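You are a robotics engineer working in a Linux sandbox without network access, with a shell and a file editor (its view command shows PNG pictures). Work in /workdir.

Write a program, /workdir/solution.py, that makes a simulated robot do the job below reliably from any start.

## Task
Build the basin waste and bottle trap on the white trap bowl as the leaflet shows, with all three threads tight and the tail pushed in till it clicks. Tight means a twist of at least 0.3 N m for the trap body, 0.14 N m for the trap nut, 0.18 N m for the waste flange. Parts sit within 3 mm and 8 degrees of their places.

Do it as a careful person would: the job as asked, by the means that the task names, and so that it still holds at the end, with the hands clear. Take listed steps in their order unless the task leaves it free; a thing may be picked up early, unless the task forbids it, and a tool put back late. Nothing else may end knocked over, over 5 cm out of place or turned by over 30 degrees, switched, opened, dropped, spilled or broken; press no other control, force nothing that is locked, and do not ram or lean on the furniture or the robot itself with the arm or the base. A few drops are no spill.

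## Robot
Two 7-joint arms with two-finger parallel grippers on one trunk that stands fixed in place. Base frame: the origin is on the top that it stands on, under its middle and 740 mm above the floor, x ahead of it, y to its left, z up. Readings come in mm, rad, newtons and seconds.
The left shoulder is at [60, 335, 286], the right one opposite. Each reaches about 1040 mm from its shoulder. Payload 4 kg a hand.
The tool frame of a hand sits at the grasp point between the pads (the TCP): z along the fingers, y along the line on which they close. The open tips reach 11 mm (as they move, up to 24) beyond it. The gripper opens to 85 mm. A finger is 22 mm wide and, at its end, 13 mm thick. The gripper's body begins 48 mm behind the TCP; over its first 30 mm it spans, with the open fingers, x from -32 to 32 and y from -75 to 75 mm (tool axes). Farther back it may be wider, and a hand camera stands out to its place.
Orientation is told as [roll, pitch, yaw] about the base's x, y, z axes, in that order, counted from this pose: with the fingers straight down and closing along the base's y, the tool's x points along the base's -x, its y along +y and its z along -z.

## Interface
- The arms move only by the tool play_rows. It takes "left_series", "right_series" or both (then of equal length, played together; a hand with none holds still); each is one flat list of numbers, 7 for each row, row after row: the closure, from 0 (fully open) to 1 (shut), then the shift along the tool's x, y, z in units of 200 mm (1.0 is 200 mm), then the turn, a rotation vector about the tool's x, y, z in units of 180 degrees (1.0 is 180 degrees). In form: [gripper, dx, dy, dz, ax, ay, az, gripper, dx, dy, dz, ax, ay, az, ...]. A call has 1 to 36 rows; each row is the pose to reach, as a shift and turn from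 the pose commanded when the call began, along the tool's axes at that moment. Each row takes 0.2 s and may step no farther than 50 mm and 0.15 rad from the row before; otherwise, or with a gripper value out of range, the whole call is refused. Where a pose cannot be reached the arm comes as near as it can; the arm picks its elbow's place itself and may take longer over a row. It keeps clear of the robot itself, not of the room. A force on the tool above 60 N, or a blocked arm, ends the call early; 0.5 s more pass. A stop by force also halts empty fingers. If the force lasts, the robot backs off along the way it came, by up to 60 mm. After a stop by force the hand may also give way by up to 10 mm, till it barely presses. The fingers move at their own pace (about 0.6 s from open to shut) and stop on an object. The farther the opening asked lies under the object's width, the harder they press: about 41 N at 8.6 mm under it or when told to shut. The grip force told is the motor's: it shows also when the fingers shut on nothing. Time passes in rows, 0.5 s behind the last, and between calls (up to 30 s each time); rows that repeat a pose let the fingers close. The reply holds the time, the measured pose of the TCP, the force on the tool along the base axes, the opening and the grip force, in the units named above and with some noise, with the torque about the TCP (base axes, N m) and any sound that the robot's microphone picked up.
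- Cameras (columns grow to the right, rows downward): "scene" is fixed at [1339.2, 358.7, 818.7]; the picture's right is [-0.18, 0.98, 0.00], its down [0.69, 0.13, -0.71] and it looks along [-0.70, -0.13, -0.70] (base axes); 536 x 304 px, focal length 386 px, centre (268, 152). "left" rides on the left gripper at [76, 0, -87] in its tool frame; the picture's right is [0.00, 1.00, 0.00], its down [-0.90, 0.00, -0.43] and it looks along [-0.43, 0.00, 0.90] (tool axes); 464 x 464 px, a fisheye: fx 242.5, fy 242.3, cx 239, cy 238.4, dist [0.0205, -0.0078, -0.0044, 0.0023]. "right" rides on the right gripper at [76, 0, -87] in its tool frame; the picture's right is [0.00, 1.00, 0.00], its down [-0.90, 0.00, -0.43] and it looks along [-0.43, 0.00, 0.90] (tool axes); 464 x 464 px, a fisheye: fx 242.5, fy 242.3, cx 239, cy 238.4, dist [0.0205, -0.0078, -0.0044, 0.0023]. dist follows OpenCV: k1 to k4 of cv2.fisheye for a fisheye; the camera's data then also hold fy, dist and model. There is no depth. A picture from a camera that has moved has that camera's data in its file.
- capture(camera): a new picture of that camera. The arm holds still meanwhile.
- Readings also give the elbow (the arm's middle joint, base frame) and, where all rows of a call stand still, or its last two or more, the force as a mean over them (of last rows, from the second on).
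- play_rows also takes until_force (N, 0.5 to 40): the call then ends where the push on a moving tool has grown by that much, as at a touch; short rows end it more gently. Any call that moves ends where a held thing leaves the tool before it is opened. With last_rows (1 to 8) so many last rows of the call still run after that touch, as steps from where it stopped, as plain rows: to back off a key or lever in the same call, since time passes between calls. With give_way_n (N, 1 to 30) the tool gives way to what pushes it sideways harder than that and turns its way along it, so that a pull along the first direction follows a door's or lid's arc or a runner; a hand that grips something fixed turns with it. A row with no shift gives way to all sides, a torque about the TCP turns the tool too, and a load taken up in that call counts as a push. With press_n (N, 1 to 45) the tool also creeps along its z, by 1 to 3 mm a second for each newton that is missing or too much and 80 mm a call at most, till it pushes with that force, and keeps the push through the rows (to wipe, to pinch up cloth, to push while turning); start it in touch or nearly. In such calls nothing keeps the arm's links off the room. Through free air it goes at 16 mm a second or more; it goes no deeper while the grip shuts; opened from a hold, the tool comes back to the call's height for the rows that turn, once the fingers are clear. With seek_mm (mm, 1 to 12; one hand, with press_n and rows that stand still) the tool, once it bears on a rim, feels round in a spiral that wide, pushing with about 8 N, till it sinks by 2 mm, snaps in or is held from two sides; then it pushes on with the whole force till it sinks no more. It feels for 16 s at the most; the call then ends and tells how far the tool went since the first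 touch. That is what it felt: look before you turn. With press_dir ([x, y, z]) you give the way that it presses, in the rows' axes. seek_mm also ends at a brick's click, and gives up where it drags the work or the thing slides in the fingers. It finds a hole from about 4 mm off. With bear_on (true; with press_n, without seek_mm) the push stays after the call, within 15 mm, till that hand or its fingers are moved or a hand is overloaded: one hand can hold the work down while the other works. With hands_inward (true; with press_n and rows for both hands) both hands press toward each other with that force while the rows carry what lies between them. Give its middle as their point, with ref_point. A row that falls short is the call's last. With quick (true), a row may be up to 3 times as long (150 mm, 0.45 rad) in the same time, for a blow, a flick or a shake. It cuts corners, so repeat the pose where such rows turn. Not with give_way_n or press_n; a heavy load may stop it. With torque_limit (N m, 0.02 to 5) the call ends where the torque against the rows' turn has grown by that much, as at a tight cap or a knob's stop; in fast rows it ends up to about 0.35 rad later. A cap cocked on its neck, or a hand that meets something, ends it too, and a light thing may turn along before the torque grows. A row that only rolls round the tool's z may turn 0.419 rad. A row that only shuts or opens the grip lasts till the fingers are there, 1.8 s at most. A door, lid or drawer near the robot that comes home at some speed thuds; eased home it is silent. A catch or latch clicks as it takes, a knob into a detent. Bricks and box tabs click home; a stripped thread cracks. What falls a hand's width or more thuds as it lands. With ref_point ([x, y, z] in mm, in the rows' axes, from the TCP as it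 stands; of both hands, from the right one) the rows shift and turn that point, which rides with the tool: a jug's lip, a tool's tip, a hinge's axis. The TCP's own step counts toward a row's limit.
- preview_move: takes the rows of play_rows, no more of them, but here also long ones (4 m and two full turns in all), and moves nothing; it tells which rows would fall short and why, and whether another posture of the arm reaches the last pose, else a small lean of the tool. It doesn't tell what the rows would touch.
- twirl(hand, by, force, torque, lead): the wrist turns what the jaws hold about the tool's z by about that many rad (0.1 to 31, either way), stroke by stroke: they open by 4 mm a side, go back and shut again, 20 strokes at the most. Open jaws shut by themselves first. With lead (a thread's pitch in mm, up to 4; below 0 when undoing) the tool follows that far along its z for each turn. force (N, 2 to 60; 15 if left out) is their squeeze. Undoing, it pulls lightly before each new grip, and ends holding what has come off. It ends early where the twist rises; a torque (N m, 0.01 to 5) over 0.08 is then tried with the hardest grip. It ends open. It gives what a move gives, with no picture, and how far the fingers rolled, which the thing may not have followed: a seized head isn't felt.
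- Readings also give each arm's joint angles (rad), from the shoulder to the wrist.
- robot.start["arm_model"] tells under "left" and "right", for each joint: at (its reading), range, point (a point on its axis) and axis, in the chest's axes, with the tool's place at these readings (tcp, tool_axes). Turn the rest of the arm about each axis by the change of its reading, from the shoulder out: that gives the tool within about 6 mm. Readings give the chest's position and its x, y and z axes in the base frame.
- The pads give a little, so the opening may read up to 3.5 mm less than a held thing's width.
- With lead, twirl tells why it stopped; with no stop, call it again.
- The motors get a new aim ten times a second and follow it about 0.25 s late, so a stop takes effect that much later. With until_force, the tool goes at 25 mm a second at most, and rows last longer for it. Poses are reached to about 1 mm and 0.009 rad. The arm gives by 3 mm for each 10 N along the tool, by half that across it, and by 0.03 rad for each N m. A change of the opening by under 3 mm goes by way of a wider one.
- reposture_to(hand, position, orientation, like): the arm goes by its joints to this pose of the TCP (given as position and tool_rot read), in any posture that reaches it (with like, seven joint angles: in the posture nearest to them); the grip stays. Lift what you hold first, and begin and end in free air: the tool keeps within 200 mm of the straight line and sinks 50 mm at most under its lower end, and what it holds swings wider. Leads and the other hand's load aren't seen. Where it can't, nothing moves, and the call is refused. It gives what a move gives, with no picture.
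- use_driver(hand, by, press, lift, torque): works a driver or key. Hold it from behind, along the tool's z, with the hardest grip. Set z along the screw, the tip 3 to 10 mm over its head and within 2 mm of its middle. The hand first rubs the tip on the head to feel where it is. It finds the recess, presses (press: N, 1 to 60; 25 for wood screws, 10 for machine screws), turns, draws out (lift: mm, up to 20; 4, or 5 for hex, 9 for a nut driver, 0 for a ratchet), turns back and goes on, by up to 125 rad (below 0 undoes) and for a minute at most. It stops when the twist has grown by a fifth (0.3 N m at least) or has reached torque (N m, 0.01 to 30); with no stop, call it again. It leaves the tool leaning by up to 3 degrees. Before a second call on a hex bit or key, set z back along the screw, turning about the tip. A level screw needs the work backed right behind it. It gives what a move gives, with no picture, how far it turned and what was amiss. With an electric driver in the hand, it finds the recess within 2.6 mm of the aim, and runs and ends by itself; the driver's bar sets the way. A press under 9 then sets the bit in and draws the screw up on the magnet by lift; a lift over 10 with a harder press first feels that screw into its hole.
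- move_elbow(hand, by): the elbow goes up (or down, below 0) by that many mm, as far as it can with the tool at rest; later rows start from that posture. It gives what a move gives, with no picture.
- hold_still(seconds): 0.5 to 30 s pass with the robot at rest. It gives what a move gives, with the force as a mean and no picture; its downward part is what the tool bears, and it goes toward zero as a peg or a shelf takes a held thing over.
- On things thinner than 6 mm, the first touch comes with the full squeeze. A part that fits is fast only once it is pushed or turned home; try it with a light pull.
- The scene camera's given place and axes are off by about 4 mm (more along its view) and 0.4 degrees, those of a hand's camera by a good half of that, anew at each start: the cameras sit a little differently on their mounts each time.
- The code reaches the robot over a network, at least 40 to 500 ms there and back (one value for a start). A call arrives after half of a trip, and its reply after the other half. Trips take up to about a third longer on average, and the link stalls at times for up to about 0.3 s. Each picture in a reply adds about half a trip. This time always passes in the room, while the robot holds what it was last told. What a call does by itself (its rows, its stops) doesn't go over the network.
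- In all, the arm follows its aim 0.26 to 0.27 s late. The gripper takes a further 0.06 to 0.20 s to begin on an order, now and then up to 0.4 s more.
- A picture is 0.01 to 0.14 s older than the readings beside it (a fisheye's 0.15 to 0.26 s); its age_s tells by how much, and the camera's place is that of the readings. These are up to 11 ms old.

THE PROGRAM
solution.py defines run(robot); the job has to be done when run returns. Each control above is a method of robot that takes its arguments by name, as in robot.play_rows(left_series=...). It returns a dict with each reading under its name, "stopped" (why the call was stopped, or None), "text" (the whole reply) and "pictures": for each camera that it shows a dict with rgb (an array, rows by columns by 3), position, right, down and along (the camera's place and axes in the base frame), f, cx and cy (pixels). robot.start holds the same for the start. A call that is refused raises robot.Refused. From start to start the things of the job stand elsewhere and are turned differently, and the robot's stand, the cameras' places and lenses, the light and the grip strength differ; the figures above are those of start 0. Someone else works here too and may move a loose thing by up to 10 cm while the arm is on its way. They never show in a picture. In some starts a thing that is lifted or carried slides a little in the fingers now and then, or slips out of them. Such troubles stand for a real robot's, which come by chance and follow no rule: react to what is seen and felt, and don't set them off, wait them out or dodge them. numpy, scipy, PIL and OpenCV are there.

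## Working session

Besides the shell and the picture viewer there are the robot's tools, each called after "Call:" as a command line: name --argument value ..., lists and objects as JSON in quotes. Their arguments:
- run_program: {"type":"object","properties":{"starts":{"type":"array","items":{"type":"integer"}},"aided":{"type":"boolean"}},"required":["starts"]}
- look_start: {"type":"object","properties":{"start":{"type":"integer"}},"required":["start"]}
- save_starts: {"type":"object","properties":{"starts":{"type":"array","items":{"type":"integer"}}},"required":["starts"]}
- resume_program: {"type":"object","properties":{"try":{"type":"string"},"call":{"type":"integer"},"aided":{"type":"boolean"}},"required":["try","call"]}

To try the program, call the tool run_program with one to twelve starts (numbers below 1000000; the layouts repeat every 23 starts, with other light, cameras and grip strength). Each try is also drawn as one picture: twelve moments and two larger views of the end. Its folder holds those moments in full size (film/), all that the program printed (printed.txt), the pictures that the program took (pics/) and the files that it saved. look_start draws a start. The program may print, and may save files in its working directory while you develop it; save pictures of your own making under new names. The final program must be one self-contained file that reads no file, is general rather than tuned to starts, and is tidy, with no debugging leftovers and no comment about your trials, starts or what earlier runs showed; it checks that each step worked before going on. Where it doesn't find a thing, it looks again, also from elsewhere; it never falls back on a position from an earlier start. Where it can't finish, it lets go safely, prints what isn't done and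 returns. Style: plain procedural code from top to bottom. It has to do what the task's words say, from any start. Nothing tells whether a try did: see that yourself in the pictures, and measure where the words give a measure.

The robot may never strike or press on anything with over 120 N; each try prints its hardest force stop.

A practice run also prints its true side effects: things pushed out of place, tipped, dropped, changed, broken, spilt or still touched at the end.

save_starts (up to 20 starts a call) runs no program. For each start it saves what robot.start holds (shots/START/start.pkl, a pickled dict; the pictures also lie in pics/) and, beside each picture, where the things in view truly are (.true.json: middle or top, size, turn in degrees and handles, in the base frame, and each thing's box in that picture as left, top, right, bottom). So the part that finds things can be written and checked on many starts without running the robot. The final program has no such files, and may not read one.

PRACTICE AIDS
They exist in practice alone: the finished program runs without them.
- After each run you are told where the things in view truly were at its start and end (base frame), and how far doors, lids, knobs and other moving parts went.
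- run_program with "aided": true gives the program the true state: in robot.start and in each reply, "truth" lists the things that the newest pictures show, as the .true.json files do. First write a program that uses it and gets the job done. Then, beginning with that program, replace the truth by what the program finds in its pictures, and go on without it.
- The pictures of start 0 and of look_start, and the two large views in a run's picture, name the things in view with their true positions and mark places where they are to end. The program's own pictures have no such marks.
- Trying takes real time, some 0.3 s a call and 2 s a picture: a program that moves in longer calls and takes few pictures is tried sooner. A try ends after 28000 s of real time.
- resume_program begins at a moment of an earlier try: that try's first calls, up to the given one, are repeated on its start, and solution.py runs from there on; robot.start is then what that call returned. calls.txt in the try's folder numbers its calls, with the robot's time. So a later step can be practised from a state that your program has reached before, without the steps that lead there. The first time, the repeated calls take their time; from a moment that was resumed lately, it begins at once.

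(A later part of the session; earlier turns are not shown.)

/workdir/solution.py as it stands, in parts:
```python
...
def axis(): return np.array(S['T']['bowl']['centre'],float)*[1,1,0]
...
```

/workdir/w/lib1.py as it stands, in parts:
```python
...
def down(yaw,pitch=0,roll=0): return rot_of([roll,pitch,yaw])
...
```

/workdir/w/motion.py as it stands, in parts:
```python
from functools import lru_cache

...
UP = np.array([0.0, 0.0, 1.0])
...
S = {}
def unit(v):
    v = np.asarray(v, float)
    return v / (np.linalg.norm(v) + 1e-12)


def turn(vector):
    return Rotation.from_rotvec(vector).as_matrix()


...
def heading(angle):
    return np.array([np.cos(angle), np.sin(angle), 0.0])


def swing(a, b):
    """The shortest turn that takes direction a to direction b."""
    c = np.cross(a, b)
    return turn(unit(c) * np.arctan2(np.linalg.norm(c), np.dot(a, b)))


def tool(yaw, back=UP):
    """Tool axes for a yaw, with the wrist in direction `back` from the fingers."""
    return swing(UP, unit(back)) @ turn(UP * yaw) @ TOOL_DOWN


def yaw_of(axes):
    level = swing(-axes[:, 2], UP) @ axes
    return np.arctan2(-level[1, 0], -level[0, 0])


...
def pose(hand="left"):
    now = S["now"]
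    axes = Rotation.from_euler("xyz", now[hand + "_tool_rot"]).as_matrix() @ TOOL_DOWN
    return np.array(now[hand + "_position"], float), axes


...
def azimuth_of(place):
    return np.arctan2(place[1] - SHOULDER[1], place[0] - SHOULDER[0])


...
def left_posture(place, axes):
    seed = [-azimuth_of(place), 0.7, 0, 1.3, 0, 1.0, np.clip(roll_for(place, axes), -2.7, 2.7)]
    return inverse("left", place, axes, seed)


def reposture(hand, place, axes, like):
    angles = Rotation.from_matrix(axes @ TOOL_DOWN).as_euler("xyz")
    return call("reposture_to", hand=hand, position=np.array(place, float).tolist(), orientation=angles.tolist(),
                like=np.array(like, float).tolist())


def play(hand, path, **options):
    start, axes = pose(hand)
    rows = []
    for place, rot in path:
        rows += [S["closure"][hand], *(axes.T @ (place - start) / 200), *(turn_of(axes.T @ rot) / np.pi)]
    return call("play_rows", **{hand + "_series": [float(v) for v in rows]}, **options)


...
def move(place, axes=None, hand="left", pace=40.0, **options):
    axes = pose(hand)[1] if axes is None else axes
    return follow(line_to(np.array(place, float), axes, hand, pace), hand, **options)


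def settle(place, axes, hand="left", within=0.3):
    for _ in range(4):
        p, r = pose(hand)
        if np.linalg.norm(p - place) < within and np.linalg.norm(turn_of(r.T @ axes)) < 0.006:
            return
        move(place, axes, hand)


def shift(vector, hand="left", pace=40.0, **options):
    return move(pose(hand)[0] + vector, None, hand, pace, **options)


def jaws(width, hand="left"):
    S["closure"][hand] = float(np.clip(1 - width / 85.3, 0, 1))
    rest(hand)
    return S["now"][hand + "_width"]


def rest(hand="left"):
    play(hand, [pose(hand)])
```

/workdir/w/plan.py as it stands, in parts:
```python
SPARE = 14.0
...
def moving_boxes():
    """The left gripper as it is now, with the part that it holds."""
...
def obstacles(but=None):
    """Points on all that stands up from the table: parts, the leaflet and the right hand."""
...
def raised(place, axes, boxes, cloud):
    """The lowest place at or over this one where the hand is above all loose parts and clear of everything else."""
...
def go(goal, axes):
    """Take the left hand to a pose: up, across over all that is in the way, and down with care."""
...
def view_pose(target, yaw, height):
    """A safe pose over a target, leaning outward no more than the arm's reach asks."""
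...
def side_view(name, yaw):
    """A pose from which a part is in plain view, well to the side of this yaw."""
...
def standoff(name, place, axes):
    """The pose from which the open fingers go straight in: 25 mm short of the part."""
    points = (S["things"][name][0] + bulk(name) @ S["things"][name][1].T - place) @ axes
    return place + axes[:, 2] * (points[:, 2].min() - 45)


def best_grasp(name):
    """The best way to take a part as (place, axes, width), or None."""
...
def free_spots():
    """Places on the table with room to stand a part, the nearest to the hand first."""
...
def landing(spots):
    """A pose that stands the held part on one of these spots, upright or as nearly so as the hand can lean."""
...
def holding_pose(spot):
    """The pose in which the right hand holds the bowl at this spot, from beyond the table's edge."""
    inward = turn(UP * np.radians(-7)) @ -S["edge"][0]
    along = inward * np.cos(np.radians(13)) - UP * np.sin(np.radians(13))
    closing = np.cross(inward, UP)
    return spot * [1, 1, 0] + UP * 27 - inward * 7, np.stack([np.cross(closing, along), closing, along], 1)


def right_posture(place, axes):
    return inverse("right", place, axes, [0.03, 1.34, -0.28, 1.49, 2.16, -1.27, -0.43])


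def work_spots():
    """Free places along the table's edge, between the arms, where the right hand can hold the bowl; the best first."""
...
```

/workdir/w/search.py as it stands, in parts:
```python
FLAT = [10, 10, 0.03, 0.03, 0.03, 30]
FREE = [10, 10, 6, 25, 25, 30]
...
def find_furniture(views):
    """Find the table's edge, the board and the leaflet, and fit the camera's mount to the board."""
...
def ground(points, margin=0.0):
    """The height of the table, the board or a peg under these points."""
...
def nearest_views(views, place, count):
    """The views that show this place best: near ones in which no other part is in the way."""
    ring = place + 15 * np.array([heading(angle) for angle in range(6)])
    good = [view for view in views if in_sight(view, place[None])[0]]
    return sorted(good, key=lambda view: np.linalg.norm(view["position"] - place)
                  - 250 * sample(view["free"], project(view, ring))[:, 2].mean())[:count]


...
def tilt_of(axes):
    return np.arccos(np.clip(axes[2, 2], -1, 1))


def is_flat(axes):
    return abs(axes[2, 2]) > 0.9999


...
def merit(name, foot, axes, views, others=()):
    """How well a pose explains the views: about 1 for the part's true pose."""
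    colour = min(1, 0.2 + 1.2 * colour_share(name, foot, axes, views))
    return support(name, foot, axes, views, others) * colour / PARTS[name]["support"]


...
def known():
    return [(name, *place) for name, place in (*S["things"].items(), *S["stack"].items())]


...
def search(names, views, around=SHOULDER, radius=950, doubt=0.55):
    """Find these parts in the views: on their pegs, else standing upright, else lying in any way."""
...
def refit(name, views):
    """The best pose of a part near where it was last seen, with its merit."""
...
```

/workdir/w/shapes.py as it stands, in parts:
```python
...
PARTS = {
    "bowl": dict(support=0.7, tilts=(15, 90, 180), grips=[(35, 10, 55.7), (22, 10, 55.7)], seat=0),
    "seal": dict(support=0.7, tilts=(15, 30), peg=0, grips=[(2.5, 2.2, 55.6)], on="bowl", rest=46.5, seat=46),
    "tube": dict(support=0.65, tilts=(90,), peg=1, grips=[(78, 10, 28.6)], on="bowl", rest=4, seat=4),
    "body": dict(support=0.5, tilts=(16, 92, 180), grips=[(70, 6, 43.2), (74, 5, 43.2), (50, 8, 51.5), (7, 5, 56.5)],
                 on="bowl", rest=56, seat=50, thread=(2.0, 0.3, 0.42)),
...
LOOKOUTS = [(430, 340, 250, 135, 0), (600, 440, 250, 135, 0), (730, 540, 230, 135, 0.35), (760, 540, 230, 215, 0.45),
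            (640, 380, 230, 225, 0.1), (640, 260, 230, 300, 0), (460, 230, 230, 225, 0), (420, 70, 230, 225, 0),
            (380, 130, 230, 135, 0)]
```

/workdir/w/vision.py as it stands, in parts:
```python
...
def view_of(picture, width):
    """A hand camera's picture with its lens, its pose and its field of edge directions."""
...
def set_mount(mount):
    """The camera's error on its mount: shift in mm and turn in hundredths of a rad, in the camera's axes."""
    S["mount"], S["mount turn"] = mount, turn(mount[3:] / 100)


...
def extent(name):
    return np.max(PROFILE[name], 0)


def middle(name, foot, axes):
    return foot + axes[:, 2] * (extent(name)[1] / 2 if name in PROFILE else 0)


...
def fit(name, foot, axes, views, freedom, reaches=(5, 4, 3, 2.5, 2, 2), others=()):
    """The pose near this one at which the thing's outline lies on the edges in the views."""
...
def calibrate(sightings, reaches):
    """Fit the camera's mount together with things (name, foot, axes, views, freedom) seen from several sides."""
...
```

View /workdir/start0/pics/000_scene.png

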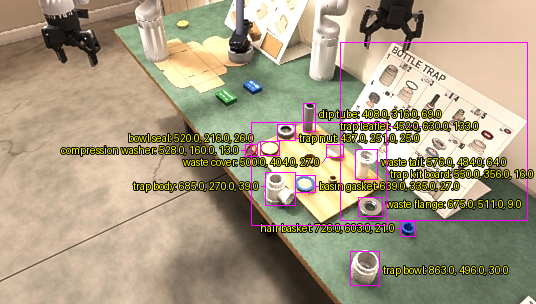

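View /workdir/runs/017_start6/film.png

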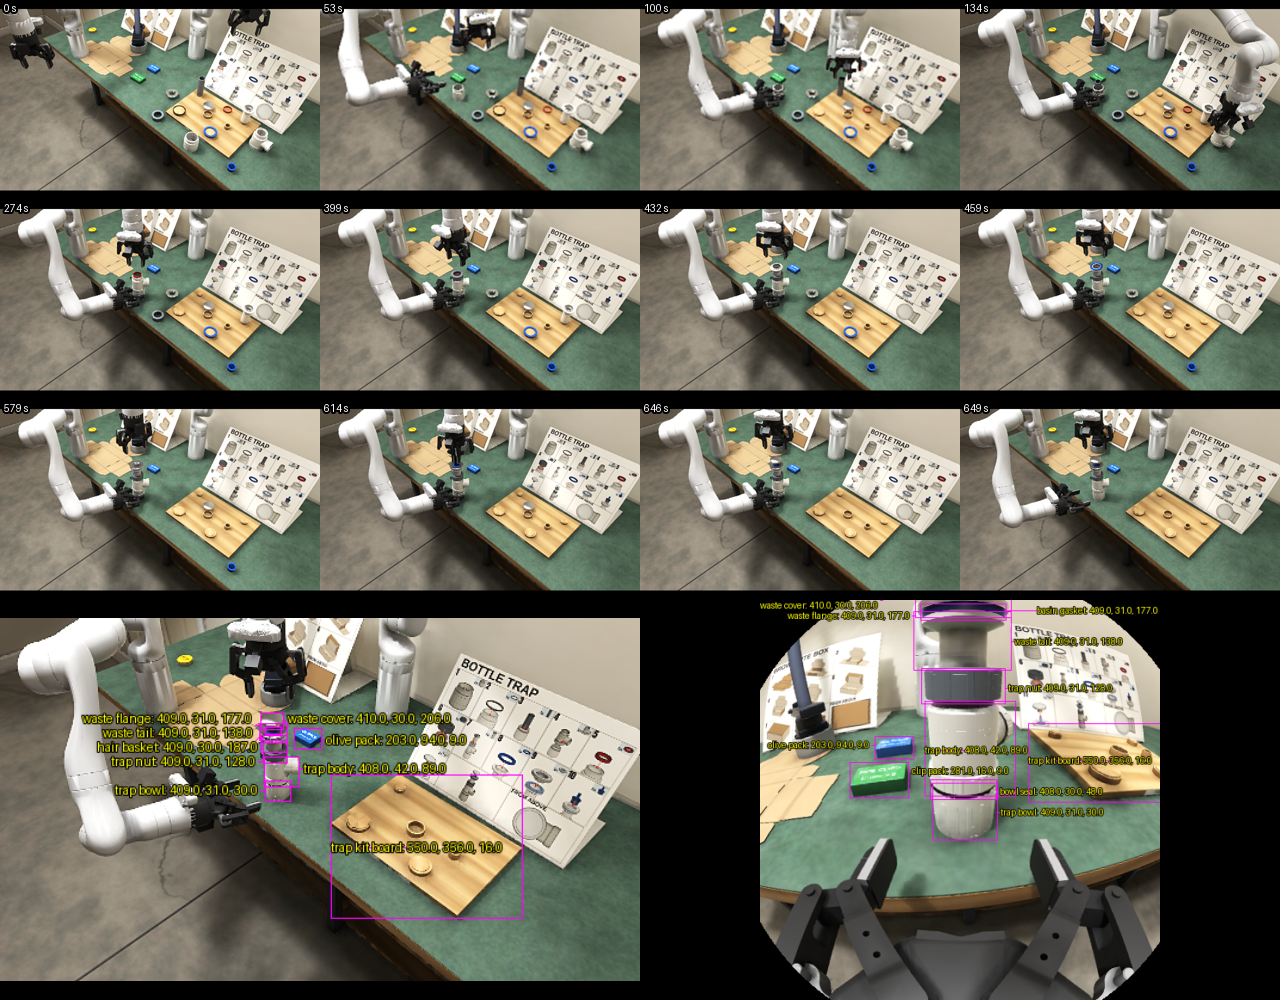

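```bash
cd /workdir && tail -75 runs/017_start6/solution.py | cut -c1-240; cat w/t18.py w/t17.py | cut -c1-260
```

```text
    play('left',[pose()]*3,press_n=f,seek_mm=mm); say(n+' seek'); tru(n)
def let(n,w,up=50):
    jaws(w); shift(UP*up,pace=15); tru(n,'bowl'); snap('left',n+'_done'); snap('right',n+'_doneR')

def tw(n,by,**kw):
    call('twirl',hand='left',by=by,**kw); say(n+' twirl'); print('       R',S['now']['right_force'],S['now']['right_wrist_torque']); tru(n,'bowl')
GR=dict(bowl=(25,55),seal=(.3,55),tube=(68,28),body=(64,43),washer=(2.5,38),nut=(6,52),tail=(69,52),gasket=(.3,53),flange=(10,58),basket=(28,8),cover=(14,46))
def tcen(n): return np.array(S['T'][n]['centre'],float)-(n=='body')*11*heading(np.radians(S['T'][n]['yaw']))
def bestyaw(n,w):
    c=tcen(n); az=np.arctan2(c[1]-335,c[0]-60); best=None
    for y in az+np.pi+np.radians(np.arange(-100,101,10)):
        d=99
        for s in(-1,1):
            for rr,zz in((w/2+16,0),(60,45),(72,60)):
                f=c+heading(y+np.pi/2)*s*rr
                for m,t in S['T'].items():
                    if m!=n and m in GR and t['foot_top_z'][1]>S['T'][n]['foot_top_z'][0]+GR[n][0]+zz: d=min(d,np.linalg.norm((f-t['centre'])[:2])-t['size'][0]/2)
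                b=S['T'].get('board')
                if zz==0 and b and S['T'][n]['foot_top_z'][0]+GR[n][0]<15:
                    l=np.abs((f-b['centre'])@turn(UP*np.radians(b['yaw'])))[:2]-[165,117.5]; d=min(d,l.max())
        sc=min(d,35)-abs(y-az-np.pi)
        if best is None or sc>best[0]: best=(sc,y)
    return best[1]
def comfort():
    q=np.array(S['now']['left_joint angles']); p,R=pose(); az=np.arctan2(p[1]-335,p[0]-60); R=tool(az+np.pi); log('joints',q); reposture('left',p,R,left_posture(p,R)); say('comfort')
def bpick(n):
    snap('scene'); tip,w=GR[n]; c=tcen(n); az=np.arctan2(c[1]-335,c[0]-60); y=bestyaw(n,w); z=S['T'][n]['foot_top_z'][0]+tip
    for t in np.arange(0,0.9,0.05):
        back=UP*np.cos(t)-heading(az)*np.sin(t); R=tool(y,back)
        if left_posture(c+UP*110,R) is not None and left_posture(c,R) is not None: break
    log('pick',n,'tilt',t,'yaw',y)
    g=apick(n,z,w,y,back); tru(n)
    foot=c*[1,1,0]+UP*(z-tip)
    S['held']=(R.T@(foot-g),R.T@UP,y)
def cplace(n,z0,z1,force=5,yaw=YB):
    off,ax,y=S['held']; R=tool(yaw); R=swing(R@ax,UP)@R; p=pose()[0]; A=axis()-R@off; H=max(A[2]+z0+25,150-(R@off)[2])
    travel([([p[0],p[1],H],None),([*A[:2],H],R),(A+UP*z0,R)]); settle(A+UP*z0,R); say(n+' above'); snap('left',n+'_above'); snap('right',n+'_aboveR')
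    move(A+UP*z1,R,pace=2,until_force=force); say(n+' in z=%.1f'%(pose()[0]-A)[2]); snap('right',n+'_inR'); tru(n,'bowl')
def screw(n,torque,lead=2):
    for k in range(3):
        r=call('twirl',hand='left',by=25,force=20,lead=lead,torque=torque); say(n+' twirl'); log('       R',S['now']['right_force'],S['now']['right_wrist_torque'])
        if 'rose' in r['text']: break
    tru(n,'bowl','body',*(['tail'] if n=='flange' else []))
    jaws(0); say(n+' regrip')
    for k in range(5):
        r=call('play_rows',left_series=[1,0,0,0,0,0,.02/np.pi]*5); log('   turn',r['left_tool_rot'][2],r['left_wrist_torque'][2],r['right_wrist_torque'][2],r['left_force'],r['stopped'])
        if abs(r['left_wrist_torque'][2])>torque: break
    jaws(GR[n][1]+20); shift(UP*70); tru(n); snap('left',n+'_done'); snap('right',n+'_doneR'); comfort(); snap('left',n+'_done2')
def run(robot):
    dinit(robot); p=pose()[0]
    travel([([p[0],p[1],max(p[2],330)],None),([480,330,330],None)]); p=np.array([480,330,300.]); R=tool(np.pi); reposture('left',p,R,left_posture(p,R)); snap('left')
    move([620,380,230]); say('fast')
    for k in range(4): call('hold_still',seconds=.5); say('  hold')
    snap('left')
    bpick('bowl'); off,ax,y=S['held']; R=pose()[1]; az=np.arctan2(pose()[0][1]-335,pose()[0][0]-60); R2=turn(UP*(np.radians(-41)-az))@R; g=B-R2@off
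    travel([(pose()[0]*[1,1,0]+UP*180,R),([600,350,200],R),(g+UP*150,R2),(g+UP*8,R2)]); move(g-UP*3,R2,pace=2,until_force=4); say('bowl down')
    jaws(85); shift(-R2[:,2]*90); stage1()
    bpick('seal'); cplace('seal',66,47); let('seal',70)
    bpick('tube'); cplace('tube',66,2); let('tube',50)
    bpick('body'); cplace('body',100,48,yaw=np.radians(260)); screw('body',.38)
    bpick('washer'); cplace('washer',134,116); let('washer',50)
    bpick('nut'); cplace('nut',138,115,yaw=np.radians(260)); screw('nut',.2); tru('washer')
    bpick('tail'); cplace('tail',144,90,force=6); 
    for k in range(3):
        shift(-UP*25,pace=2,until_force=12); say('push'); tru('tail')
        if abs(S['now']['left_force'][2])>25: break
    let('tail',72)
    top=S['T']['tail']['foot_top_z'][1]
    bpick('gasket'); cplace('gasket',top+6,top-8); let('gasket',70)
    bpick('flange'); cplace('flange',top+6,top-14); screw('flange',.26,lead=1.5); tru('gasket','tail')
    top=S['T']['flange']['foot_top_z'][1]
    bpick('basket'); cplace('basket',top+6,top-25); let('basket',30)
    top=S['T']['basket']['foot_top_z'][1]
    bpick('cover'); cplace('cover',top+6,top-22); let('cover',70)
    jaws(85,'right'); shift(-pose('right')[1][:,2]*80,'right'); tru(*GR); snap('right','endR')
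exec(open('w/dv.py').read())
ims=[]
for s in range(35,47):
    d=f'runs/018_start{s}'; sv=[load(f'{d}/sv{k}.pkl') for k in range(9)]; T=truth(s)
    S.update(pickle.load(open(f'/tmp/furn{s}.pkl','rb'))); set_mount(S['mount'])
    th={n:p for n,p in S['things'].items() if p[1][2,2]>.999}
    calibrate([('board',*S['board'],sv,FLAT)]+[(n,*p,nearest_views(sv,p[0],5),FLAT) for n,p in th.items()],(3,2.5,2,2))
    out=[]
    for n in S['things']:
        vs=[load(f'{d}/{n}{k}.pkl') for k in (0,1)]
        m,_,f,R=refit(n,vs); tl=np.degrees(np.arccos(np.clip(R[2,2],-1,1))); pts=f+bulk(n)@R.T
        if T[n]['tilt'] or tl>1 or m<.85 or abs(f[2]-T[n]['foot_top_z'][0])>1:
            out.append(f"{n} m{m:.2f} T{tl:.0f}:{T[n]['tilt']} z{pts[:,2].min():.1f}..{pts[:,2].max():.1f}:{T[n]['foot_top_z']} rest{int(can_rest(n,f,R))}")
            if T[n]['tilt'] or tl>1: ims+=[crop(v,middle(n,f,R),1.6*max(extent(n)[0],extent(n)[1]/2),220,[(n,f,R)]) for v in vs]
    print(s,' | '.join(out))
sheet(ims,6)
exec(open('w/dv.py').read())
# survey-only calibration -> consistency of single close views; in tool axes
for s in range(35,47):
    d=f'runs/018_start{s}'; sv=[load(f'{d}/sv{k}.pkl') for k in range(9)]; T=truth(s)
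    S.update(pickle.load(open(f'/tmp/furn{s}.pkl','rb'))); set_mount(S['mount'])
    th={n:p for n,p in S['things'].items() if p[1][2,2]>.999}
    res=[]
    for mode in range(2):
        if mode: calibrate([('board',*S['board'],sv,FLAT)]+[(n,*p,nearest_views(sv,p[0],5),FLAT) for n,p in th.items()],(3,2.5,2,2))
        A=[];b=[]
        for n,p in th.items():
            if T[n]['tilt']: continue
            f=p[0]*[1,1,0]+UP*T[n]['foot_top_z'][0]
            vs=[load(f'{d}/{n}{k}.pkl') for k in (0,1)]; F=[fit(n,f,p[1],[v],FLAT)[0] for v in vs]; Q=[(v['axes']@CAMERA_AXES.T)[:2,:2] for v in vs]
            A.append(Q[0]-Q[1]); b.append((F[0]-F[1])[:2])
        A=np.vstack(A); b=np.hstack(b); e=np.linalg.lstsq(A,b,rcond=None)[0]; res.append(f'e {e} rms {np.std(b-A@e):.2f} mount {S["mount"]}')
    print(s,*res)
```

```bash
cd /workdir && cat > w/main.py <<'EOF'


def straighten(place, yaw):
    """Bring the left arm, by its joints, into its easy posture with the fingers straight down."""
    reposture("left", place, tool(yaw), left_posture(place, tool(yaw)))


def start_up(robot):
    S.update(robot=robot, now=dict(robot.start), heard="", closure={"left": 0.0, "right": 0.0}, held=None, lost=None,
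             things={}, stack={}, chest=np.array(robot.start["chest position"]))
    S["model"] = {hand: {key: np.array(value) for key, value in arm.items()}
                  for hand, arm in robot.start["arm_model"].items()}
    set_mount(np.zeros(6))
    shift(UP * max(0, 330 - pose()[0][2]))
    move([480, 330, 330])
    straighten(np.array([480, 330, 300.0]), np.radians(135))


def looks_from(poses):
    return [look() for found in poses if found and go(*found)]


def survey(spin):
    """Look over the whole table and find all parts that are still loose."""
    S["closure"]["left"] = 0.0
    boxes, cloud, poses = moving_boxes(), obstacles(), []
    for *place, yaw, lean in LOOKOUTS:
        axes = tool(np.radians(yaw) + spin, UP * np.cos(lean) - heading(azimuth_of(place)) * np.sin(lean))
        poses.append((raised(np.array(place, float), axes, boxes, cloud), axes))
    views = looks_from(poses)
    if not S["stack"] and not find_furniture(views):
        return False
    search([name for name in PARTS if name not in S["stack"]], views)
    if not S["stack"]:
        flat = [(name, foot, axes, nearest_views(views, foot, 5), FLAT) for name, foot, axes in known() if is_flat(axes)]
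        S["board"], *poses = calibrate([("board", *S["board"], views, FLAT)] + flat, (3, 2.5, 2, 2))
        S["things"].update((sighting[0], found) for sighting, found in zip(flat, poses))
    return True


def hunt(name, count):
    """Find a part that is not where it was thought to be: by turns near that place and all over the table."""
    around, S["lost"], S["closure"]["left"] = S["lost"], None, 0.0
    if around is not None and S["stack"] and np.linalg.norm((around - axis_for(name))[:2]) < 60:
        check_stack(name)
        if name in S["stack"] or name in S["things"]:
            return
    if around is None or count % 2:
        survey(0.4 * (count // 2) * (-1) ** (count // 2))
    else:
        around = around * [1, 1, 0]
        views = looks_from([view_pose(around, np.pi + azimuth_of(around) + spin, 210) for spin in (-1.6, 0, 1.6)])
        search([name], views, around, 190, doubt=0.7)


def lose(name):
    S["lost"] = middle(name, *S["things"].pop(name))


def confirm(name, views):
    """Fit a part to close views; the last of them has to show it too. A part that they don't show counts as lost."""
    value, _, foot, axes = refit(name, views)
    if is_flat(axes):
        foot, axes = fit(name, foot, axes, views[-1:], FLAT)
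    if min(value, merit(name, foot, axes, views[-1:])) < 0.6:
        lose(name)
        return False
    S["things"][name] = foot, axes
    return True


def inspect(name):
    """Look at a part from the side and then from where the fingers go in. Gives the way to take it, or None."""
    grasp = best_grasp(name)
    S["closure"]["left"] = 0.0
    views = looks_from([side_view(name, yaw_of(grasp[1] if grasp else pose()[1]))])
    for _ in range(3):
        if grasp:
            S["closure"]["left"] = max(0, 1 - (grasp[2] + SPARE) / 85.3)
        nearer = looks_from([(standoff(name, *grasp[:2]), grasp[1]) if grasp else side_view(name, yaw_of(pose()[1]))])
        if not nearer:
            break
        views += nearer
        if not confirm(name, views):
            return None
        planned, grasp = grasp, best_grasp(name)
        if planned and grasp and planned[2] == grasp[2] and np.linalg.norm(planned[1] - grasp[1]) < 0.2:
            return grasp
    lose(name)
    return None


def note_held(name, foot, own):
    """Note how a part lies in the hand, given its pose in the room; the flat pads centre it between them."""
    place, axes = pose()
    foot, own = (foot - place) @ axes, axes.T @ own
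    square = swing(own[:, 2], unit(own[:, 2] * [1, 0, 1])) @ own
    S["held"] = name, (middle(name, foot, own) - middle(name, 0, square)) * [1, 0, 1], square


def held_pose():
    (_, foot, own), (place, axes) = S["held"], pose()
    return place + axes @ foot, axes @ own


def holding():
    """Whether the part is still between the fingers; if not, note where it left them."""
    rest()
    if S["now"]["left_width"] < 2.5:
        S["lost"], S["held"] = held_pose()[0], None
    return S["held"] is not None


def pick(name):
    grasp = inspect(name)
    if not grasp:
        return
    place, axes, width = grasp
    ready = standoff(name, place, axes)
    settle(ready, axes)
    if move(place, axes, pace=4, until_force=6):
        settle(place, axes, within=0.5)
    if np.linalg.norm(pose()[0] - place) < 2 and abs(jaws(0) - width) < 3.5:
        note_held(name, *S["things"].pop(name))
        shift(UP * 30, pace=6, until_force=15)
        holding()
    else:
        jaws(width + SPARE)
        move(ready, axes, pace=10)


def slid():
    """Look how the part lies between the fingers. Tells whether that has changed."""
    name, (foot, own), views, (place, axes) = S["held"][0], held_pose(), [look()], pose()
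    pads, found = place + axes[:, 2] * 15, []
    for across, deep, pitch in product((0, -6, 6), (0, 6), (0, -0.2, 0.2)):
        swung = turn(axes[:, 1] * pitch)
        guess = fit(name, pads + swung @ (foot - pads) + axes @ [across, 0, deep], swung @ own, views, FREE)
        moved = np.linalg.norm(middle(name, *guess) - middle(name, foot, own)) / 2.0
        moved = max(moved, np.linalg.norm(guess[1][:, 2] - own[:, 2]) / 0.08)
        found.append((merit(name, *guess, views) * (1 if moved < 1 else 0.85), moved, guess))
    value, moved, guess = max(found, key=lambda offer: offer[0])
    if moved > 1 and value > 0.6:
        note_held(name, *guess)
        return True
    return False


def let_go():
    """Open the fingers round the part and draw them back."""
    S["held"] = None
    jaws(S["now"]["left_width"] + SPARE)
    shift(-pose()[1][:, 2] * 50, pace=12)


def set_down(spots):
    """Stand the held part on one of these spots."""
    for _ in range(3):
        found = landing(spots)
        if not found:
            return False
        arrived = go(found[0] + UP * 25, found[1])
        if not holding() or not arrived:
            return False
        if not slid():
            break
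    move(found[0] - UP * 8, found[1], pace=2, until_force=4)
    if not holding():
        return False
    name, (foot, own) = S["held"][0], held_pose()
    let_go()
    S["things"][name] = np.r_[foot[:2], ground(foot)], swing(own[:, 2], UP) @ own
    return True


def stack_top():
    return max(foot[2] + extent(name)[1] for name, (foot, _) in S["stack"].items())


def axis_for(name):
    return S["stack"][PARTS[name]["on"]][0] * [1, 1, 0]


def working_yaw(spin=0.0):
    """The left hand's yaw over the stack at which it stays clear of the right hand."""
    return np.arctan2(-S["edge"][0][1], -S["edge"][0][0]) + 0.61 + spin


def looks_over(place, spins):
    return looks_from([(place, tool(working_yaw(spin))) for spin in spins])


def hold_bowl():
    """Take the standing bowl in the right hand, which holds it for the rest of the job, and measure its axis."""
    S["closure"]["left"] = 0.0
    spot = S["things"]["bowl"][0]
    aside = spot - S["edge"][0] * 90 + UP * 250
    views = looks_over(spot + UP * 130, (1.57, 0))
    if not views or not confirm("bowl", views) or S["things"]["bowl"][1][2, 2] < 0.99 or not go(aside, tool(working_yaw())):
        return
    place, axes = holding_pose(S["things"]["bowl"][0])
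    clear = place - axes[:, 2] * 90 + UP * 110
    reposture("right", clear, axes, right_posture(clear, axes))
    move(place - axes[:, 2] * 70 + UP * 10, axes, "right")
    move(place - axes[:, 2] * 70, axes, "right", pace=5, until_force=10)
    if confirm("bowl", [look()]) and np.linalg.norm(S["things"]["bowl"][0] - spot) < 10:
        if move(place, axes, "right", pace=5, until_force=10) and abs(jaws(0, "right") - 55.7) < 3:
            foot = S["things"]["bowl"][0]
            views = looks_over(foot + UP * 135, (0, 1.57, -1.0))
            S["things"].pop("bowl")
            S["stack"]["bowl"] = calibrate_bowl(foot, views)
            return
    jaws(85.3, "right")
    move(place - axes[:, 2] * 70, axes, "right", pace=10)
    move(clear, axes, "right")


def calibrate_bowl(foot, views):
    return fit("bowl", foot, np.eye(3), views, FLAT)[0], np.eye(3)


def over_stack(name, height):
    """The hand's pose in which the held part stands upright on the stack's axis, its foot at this height."""
    _, foot, own = S["held"]
    axes = tool(working_yaw(1.57 if "thread" in PARTS[name] else 0))
    axes = swing(axes @ own[:, 2], UP) @ axes
    return axis_for(name) + UP * height - axes @ foot, axes


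def well_held(name):
    """Whether the part lies in the hand so that it can be put in its place, and turned there if it has a thread."""
    _, foot, own = S["held"]
    lean, width = np.arccos(min(1, -own[2, 2])), PARTS[name]["grips"][0][2]
    if abs(S["now"]["left_width"] - width) > 3.5:
        return False
    if "thread" in PARTS[name]:
        return lean < 0.06 and abs(middle(name, foot, own)[0]) < 2
    return lean < (0.1 if name in ("tail", "seal") else 0.25)


def lower(name):
    """Lower the held part into its place, feeling round for it if it stops short. Tells whether it got there."""
    height, force = PARTS[name]["rest"], 16 if name == "tail" else 5
    place, axes = over_stack(name, stack_top() + 8)
    move(place, axes, pace=6, until_force=5)
    settle(place, axes)
    S["heard"] = ""
    move(*over_stack(name, height - (0 if name == "seal" else 2.5)), pace=2, until_force=force)
    if holding() and held_pose()[0][2] > height + 2.5:
        play("left", [pose()] * 3, press_n=force + 5, seek_mm=3, press_dir=(-axes[2]).tolist())
    if name == "tail" and holding() and "snap" not in S["heard"] and held_pose()[0][2] < height + 25:
        move(*over_stack(name, height - 12), pace=1.5, until_force=25)
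    if not S["held"] or not holding():
        return False
    return "snap" in S["heard"] if name == "tail" else held_pose()[0][2] < height + 2.5


def tighten(aim):
    """Grip hard and turn on in small steps till both wrists feel this twist. Tells whether they did."""
    if S["now"]["left_joint angles"][6] > 2.2:
        move(pose()[0], turn(UP * 1.5) @ pose()[1])
    jaws(0)
    for _ in range(20):
        place, axes = pose()
        play("left", [(place, axes @ turn(UP * 0.01))] * 3)
        if (S["now"]["left_wrist_torque"][2] - S["now"]["right_wrist_torque"][2]) / 2 > aim:
            return True
    return False


def twirl(by, pitch, **options):
    reply = call("twirl", hand="left", by=by, force=SQUEEZE, lead=pitch * np.sign(by), **options)
    S["closure"]["left"] = 1 - reply["left_width"] / 85.3
    return reply


def screw(name):
    """Screw the held part down. Tells whether it is tight and all the way down; if not, it is undone again."""
    pitch, needed, aim = PARTS[name]["thread"]
    turns, rolled = (PARTS[name]["rest"] - PARTS[name]["seat"]) / pitch, 0
    for _ in range(7):
        reply = twirl(25, pitch, torque=needed * SNUG)
        rolled += abs(reply["fingers rolled"])
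        if reply["stopped"] and tighten(aim):
            if rolled > 0.7 * 2 * np.pi * turns:
                return True
            break
        if rolled > 3 * 2 * np.pi * turns:
            break
    twirl(-min(rolled + 4, 25), pitch)
    jaws(0)
    return False


def check_stack(name):
    """Look at the top of the stack from two sides, and note the part as in its place or as loose up there."""
    shape, seat = "barrel" if name == "body" else name, axis_for(name) + UP * PARTS[name]["seat"]
    top = max(stack_top(), seat[2] + extent(name)[1])
    S["closure"]["left"] = 0.0
    views = looks_over(axis_for(name) + UP * max(top + 55, 135), (0, 1.57))
    others = [(other, *place) for other, place in S["stack"].items()]
    starts = [(seat, np.eye(3))]
    for height, angle in product(np.linspace(seat[2] + 4, max(stack_top(), seat[2] + 8), 3), np.arange(7)):
        starts.append((axis_for(name) + UP * height, turn(heading(angle * np.pi / 3) * 0.25 * (angle > 0))))
    found = []
    for start in starts:
        foot, axes = fit(shape, *start, views, FREE, others=others)
        seated = np.linalg.norm(foot - seat) < 2.5 and tilt_of(axes) < 0.12
        found.append((merit(shape, foot, axes, views, others) * (1 if seated else 0.8), seated, foot, axes))
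    value, seated, foot, axes = max(found, key=lambda offer: offer[0])
    if seated and value > 0.45:
        S["stack"][name] = fit(shape, seat, np.eye(3), views, FLAT, others=others)[0], np.eye(3)
    elif value > 0.55:
        S["things"][name] = foot, axes
    else:
        S["lost"] = seat + 70 * -S["edge"][0]


def insert(name):
    """Put the held part in its place on the stack. Tells whether the hand is empty afterwards."""
    for _ in range(4):
        if not well_held(name):
            return False
        arrived = go(*over_stack(name, stack_top() + 22))
        if not holding():
            return True
        if not arrived or slid():
            continue
        if lower(name) and ("thread" not in PARTS[name] or screw(name)):
            let_go()
            if "thread" in PARTS[name]:
                shift(UP * 30)
                straighten(pose()[0], working_yaw())
            check_stack(name)
            return True
        if S["held"]:
            shift(UP * max(5, stack_top() + 22 - held_pose()[0][2]), pace=4, until_force=20)
        if not S["held"] or not holding():
            return True
    return False


def add(name):
    """Take a part from wherever it is to its place. Tells whether it is there."""
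    hunts = 0
    for _ in range(20):
        if name in S["stack"] or hunts > 5:
            break
        if S["held"] and name == "bowl":
            if set_down(work_spots()):
                hold_bowl()
        elif S["held"]:
            if not insert(name):
                set_down(free_spots())
        elif name in S["things"]:
            pick(name)
        else:
            hunt(name, hunts)
            hunts += 1
    return name in S["stack"]


def withdraw():
    """Set down what the left hand may still hold, and take both hands clear of the work."""
    if S["held"] and holding():
        set_down(free_spots())
    if not S["held"]:
        S["closure"]["left"] = 0.0
    go(np.array([480.0, 300, 300]), tool(np.pi))
    if S["closure"]["right"]:
        jaws(85.3, "right")
        shift(-pose("right")[1][:, 2] * 85, "right", pace=10)


def run(robot):
    try:
        start_up(robot)
        if any(survey(spin) for spin in (0, 0.4, -0.4)):
            for name in PARTS:
                if not add(name):
                    break
    except robot.Refused as refusal:
        print("A move was refused:", refusal)
    withdraw()
    missing = [name for name in PARTS if name not in S["stack"]]
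    print("Not done, still to be fitted: " + ", ".join(missing) if missing else "The trap is built.")


SQUEEZE, SNUG = 14, 0.9
EOF
sed -i 's/^from functools import lru_cache/from functools import lru_cache\nfrom itertools import product/' w/motion.py
cat > w/trail.py <<'EOF'


# ---------------- development trailer ----------------
import pickle, time, traceback
np.set_printoptions(precision=2, suppress=True, linewidth=250)
D = dict(n=0, T={}, depth=0, calls=0)
def log(*a):
    with open('log.txt', 'a') as f: print('%6.1f' % S['now']['time_s'], ' ' * D['depth'], *a, file=f)
def ps(p): return '[%.1f %.1f %.1f]' % tuple(p)
def pz(f, R): return ps(f) + ('' if abs(R[2, 2]) > .9999 else ' T%.1f@%.0f' % (np.degrees(tilt_of(R)), np.degrees(np.arctan2(R[1, 2], R[0, 2]))))
def tfoot(n):
    t = D['T'].get(n)
    if not t: return ''
    c = np.array(t['centre'], float) - (n == 'body') * 11 * heading(np.radians(t['yaw']))
    return ' TRUE [%.0f %.0f] z%s T%s' % (c[0], c[1], t['foot_top_z'], t['tilt'])
_call = call
def call(name, **a):
    r = _call(name, **a); D['calls'] += 1
    extra = [l for l in r['text'].split('\n') if not l.startswith(('time_s', 'left_', 'right_', 'chest', 'left joints', 'right joints'))]
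    h = 'right' if 'right_series' in a or a.get('hand') == 'right' else 'left'
    if extra or name != 'play_rows' or D.get('verbose'):
        log('  >', name, {k: v for k, v in a.items() if k not in ('left_series', 'right_series', 'position', 'orientation', 'like', 'press_dir')}, h, r[h + '_position'], 'F', r[h + '_force'], 'Mz', r['left_wrist_torque'][2], r['right_wrist_torque'][2], 'w', r[h + '_width'], 'j', np.round(r[h + '_joint angles'], 1)[[2, 6]],
            '|'.join(extra).replace("; the commanded pose now lies on the row's line, as far along as the tool got", '').replace('the force on the tool changed by as much as was asked', 'touch'), '#%d' % D['calls'])
    return r
def look():
    rest(); r = S['robot'].capture(camera='left'); D['calls'] += 1; pic = r['pictures']['left']
    D['T'] = {t['name'].split()[-1]: t for t in r.get('truth') or []}
    st = {k: S.get(k) for k in ('things', 'stack', 'held', 'mount', 'board', 'leaflet', 'edge', 'green', 'closure', 'lost')}
    pickle.dump((pic, {k: v for k, v in S['now'].items() if k not in ('pictures', 'arm_model', 'truth')}, r.get('truth'), st), open('v%03d.pkl' % D['n'], 'wb'))
    if D.get('in') != 'survey': log('  look v%03d' % D['n'], ps(pose()[0]), 'yaw %.0f lean %.0f' % (np.degrees(yaw_of(pose()[1])), np.degrees(np.arccos(min(1, -pose()[1][2, 2])))), '#%d' % D['calls'])
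    D['n'] += 1
    return view_of(pic, S['now']['left_width'])
def wrapped(fname, after=None, show=True):
    f = globals()[fname]
    def g(*a, **k):
        if show: log(fname, *[x for x in a if isinstance(x, (str, int, float))], '#%d' % D['calls'])
        D['depth'] += 1; old = D.get('in'); D['in'] = fname if show else old; t = time.process_time()
        try: r = f(*a, **k)
        finally: D['depth'] -= 1; D['in'] = old
        D['cpu'] = time.process_time() - t
        if after: after(r, *a)
        return r
    globals()[fname] = g
def a_search(r, names, *a):
    log('search', r, 'cpu %.0f' % D['cpu'], 'mount', S['mount'], ' | '.join(n + ' ' + (pz(*S['things'][n]) if n in S['things'] else 'MISSING') for n in names))
def a_confirm(r, n, views): log('confirm', n, r, 'm %.2f/%.2f' % (D['refit'], D['merit']), pz(*S['things'][n]) if r else '', tfoot(n))
def a_grasp(r, n): log('grasp', n, r and (ps(r[0]), 'yaw %.0f lean %.0f w %.0f' % (np.degrees(yaw_of(r[1])), np.degrees(np.arccos(min(1, -r[1][2, 2]))), r[2])))
def hs():
    if not S['held']: return 'EMPTY'
    n, f, o = S['held']; return 'held %s pitch %.1f w %.1f world %s' % (ps(f), np.degrees(np.arctan2(o[0, 2], -o[2, 2])), S['now']['left_width'], pz(*held_pose()))
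def a_slid(r):
    log('slid', r, hs(), tfoot(S['held'][0]), 'best m %.2f' % max(D['merits']), 'first m %.2f' % D['merits'][0], 'fit', pz(*D['fits'][int(np.argmax(D['merits']))]))
def a_merit(r, n, f, R, *a):
    D['merit'] = r; D.setdefault('merits', []).append(r); D.setdefault('fits', []).append((f, R))
def a_check(r, n):
    log('check', n, 'SEATED ' + ps(S['stack'][n][0]) if n in S['stack'] else 'LOOSE ' + pz(*S['things'][n]) if n in S['things'] else 'MISSING', 'first m %.2f' % D['merits'][0], pz(*D['fits'][0]), 'best m %.2f' % max(D['merits']), pz(*D['fits'][int(np.argmax(D['merits']))]), tfoot(n))
def fresh(fname):
    f = globals()[fname]
    def g(*a, **k):
        D['merits'] = []; D['fits'] = []; return f(*a, **k)
    globals()[fname] = g
def verbose(fname):
    f = globals()[fname]
    def g(*a, **k):
        D['verbose'] = True
        try: return f(*a, **k)
        finally: D['verbose'] = False
    globals()[fname] = g
wrapped('merit', a_merit, False); wrapped('refit', lambda r, *a: D.update(refit=r[0]), False)
wrapped('search', a_search, False); wrapped('confirm', a_confirm, False); wrapped('best_grasp', a_grasp, False)
fresh('slid'); wrapped('slid', a_slid, False); fresh('check_stack'); wrapped('check_stack', a_check, False)
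wrapped('go', lambda r, p, R: r or log('GO FAILED', ps(p), 'at', ps(pose()[0])), False)
wrapped('landing', lambda r, *a: log('landing', r and (ps(r[0]), 'lean %.0f' % np.degrees(np.arccos(min(1, -r[1][2, 2]))))), False)
wrapped('pick', lambda r, n: log('picked', hs())); wrapped('lower', lambda r, n: log('lowered', r, hs(), S['heard']), False)
verbose('tighten'); wrapped('screw', lambda r, n: log('screwed', r), False)
wrapped('hold_bowl', lambda r: log('bowl', S['stack'].get('bowl', [None])[0], tfoot('bowl'), 'right', pose('right')[0], S['now']['right_width']))
wrapped('survey', lambda r, *a: (log('surveyed', r, 'mount', S['mount']), pickle.dump(S.get('table'), open('table.pkl', 'wb'))))
for _n in ('hunt', 'set_down', 'insert', 'add', 'withdraw'): wrapped(_n)
_run = run
def run(robot):
    if os.path.exists('log.txt'): os.remove('log.txt')
    globals().get('variant', lambda r: 0)(robot)
    try: _run(robot)
    except Exception:
        log('CRASH', traceback.format_exc()); print('CRASH', traceback.format_exc()[-600:])
    log('END', list(S['stack']))
import os
EOF
cat > w/build.sh <<'EOF'
#!/bin/bash
cd /workdir/w
if [ "$1" = final ]; then cat motion.py shapes.py vision.py search.py plan.py main.py > ../solution.py
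else cat motion.py shapes.py vision.py search.py plan.py main.py trail.py $1 > ../solution.py; fi
python3 -m py_compile ../solution.py && wc -l ../solution.py
EOF
chmod +x w/build.sh; for f in motion shapes vision search plan; do tail -c1 w/$f.py | xxd | head -1; done; w/build.sh; python3 -m pyflakes solution.py 2>&1 | head
```

```text
1526 ../solution.py
python3.13: No module named pyflakesbash: xxd: command not found
bash: xxd: command not found
bash: xxd: command not found
bash: xxd: command not found
bash: xxd: command not found
```

```bash
cd /workdir && python3 - <<'EOF'
import ast,builtins
src=open('solution.py').read(); t=ast.parse(src)
defined={n.name for n in ast.walk(t) if isinstance(n,ast.FunctionDef)}|{n.id for n in ast.walk(t) if isinstance(n,ast.Name) and isinstance(n.ctx,ast.Store)}|{a.arg for n in ast.walk(t) if isinstance(n,ast.arguments) for a in n.args+n.kwonlyargs+[x for x in (n.vararg,n.kwarg) if x]}|{(a.asname or a.name) for n in ast.walk(t) if isinstance(n,(ast.Import,ast.ImportFrom)) for a in n.names}
print({n.id for n in ast.walk(t) if isinstance(n,ast.Name) and isinstance(n.ctx,ast.Load)}-defined-set(dir(builtins)))
from collections import Counter
print([k for k,v in Counter(n.name for n in t.body if isinstance(n,ast.FunctionDef)).items() if v>1])
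EOF
```

```text
{'refusal'}
['call', 'look', 'run']
```

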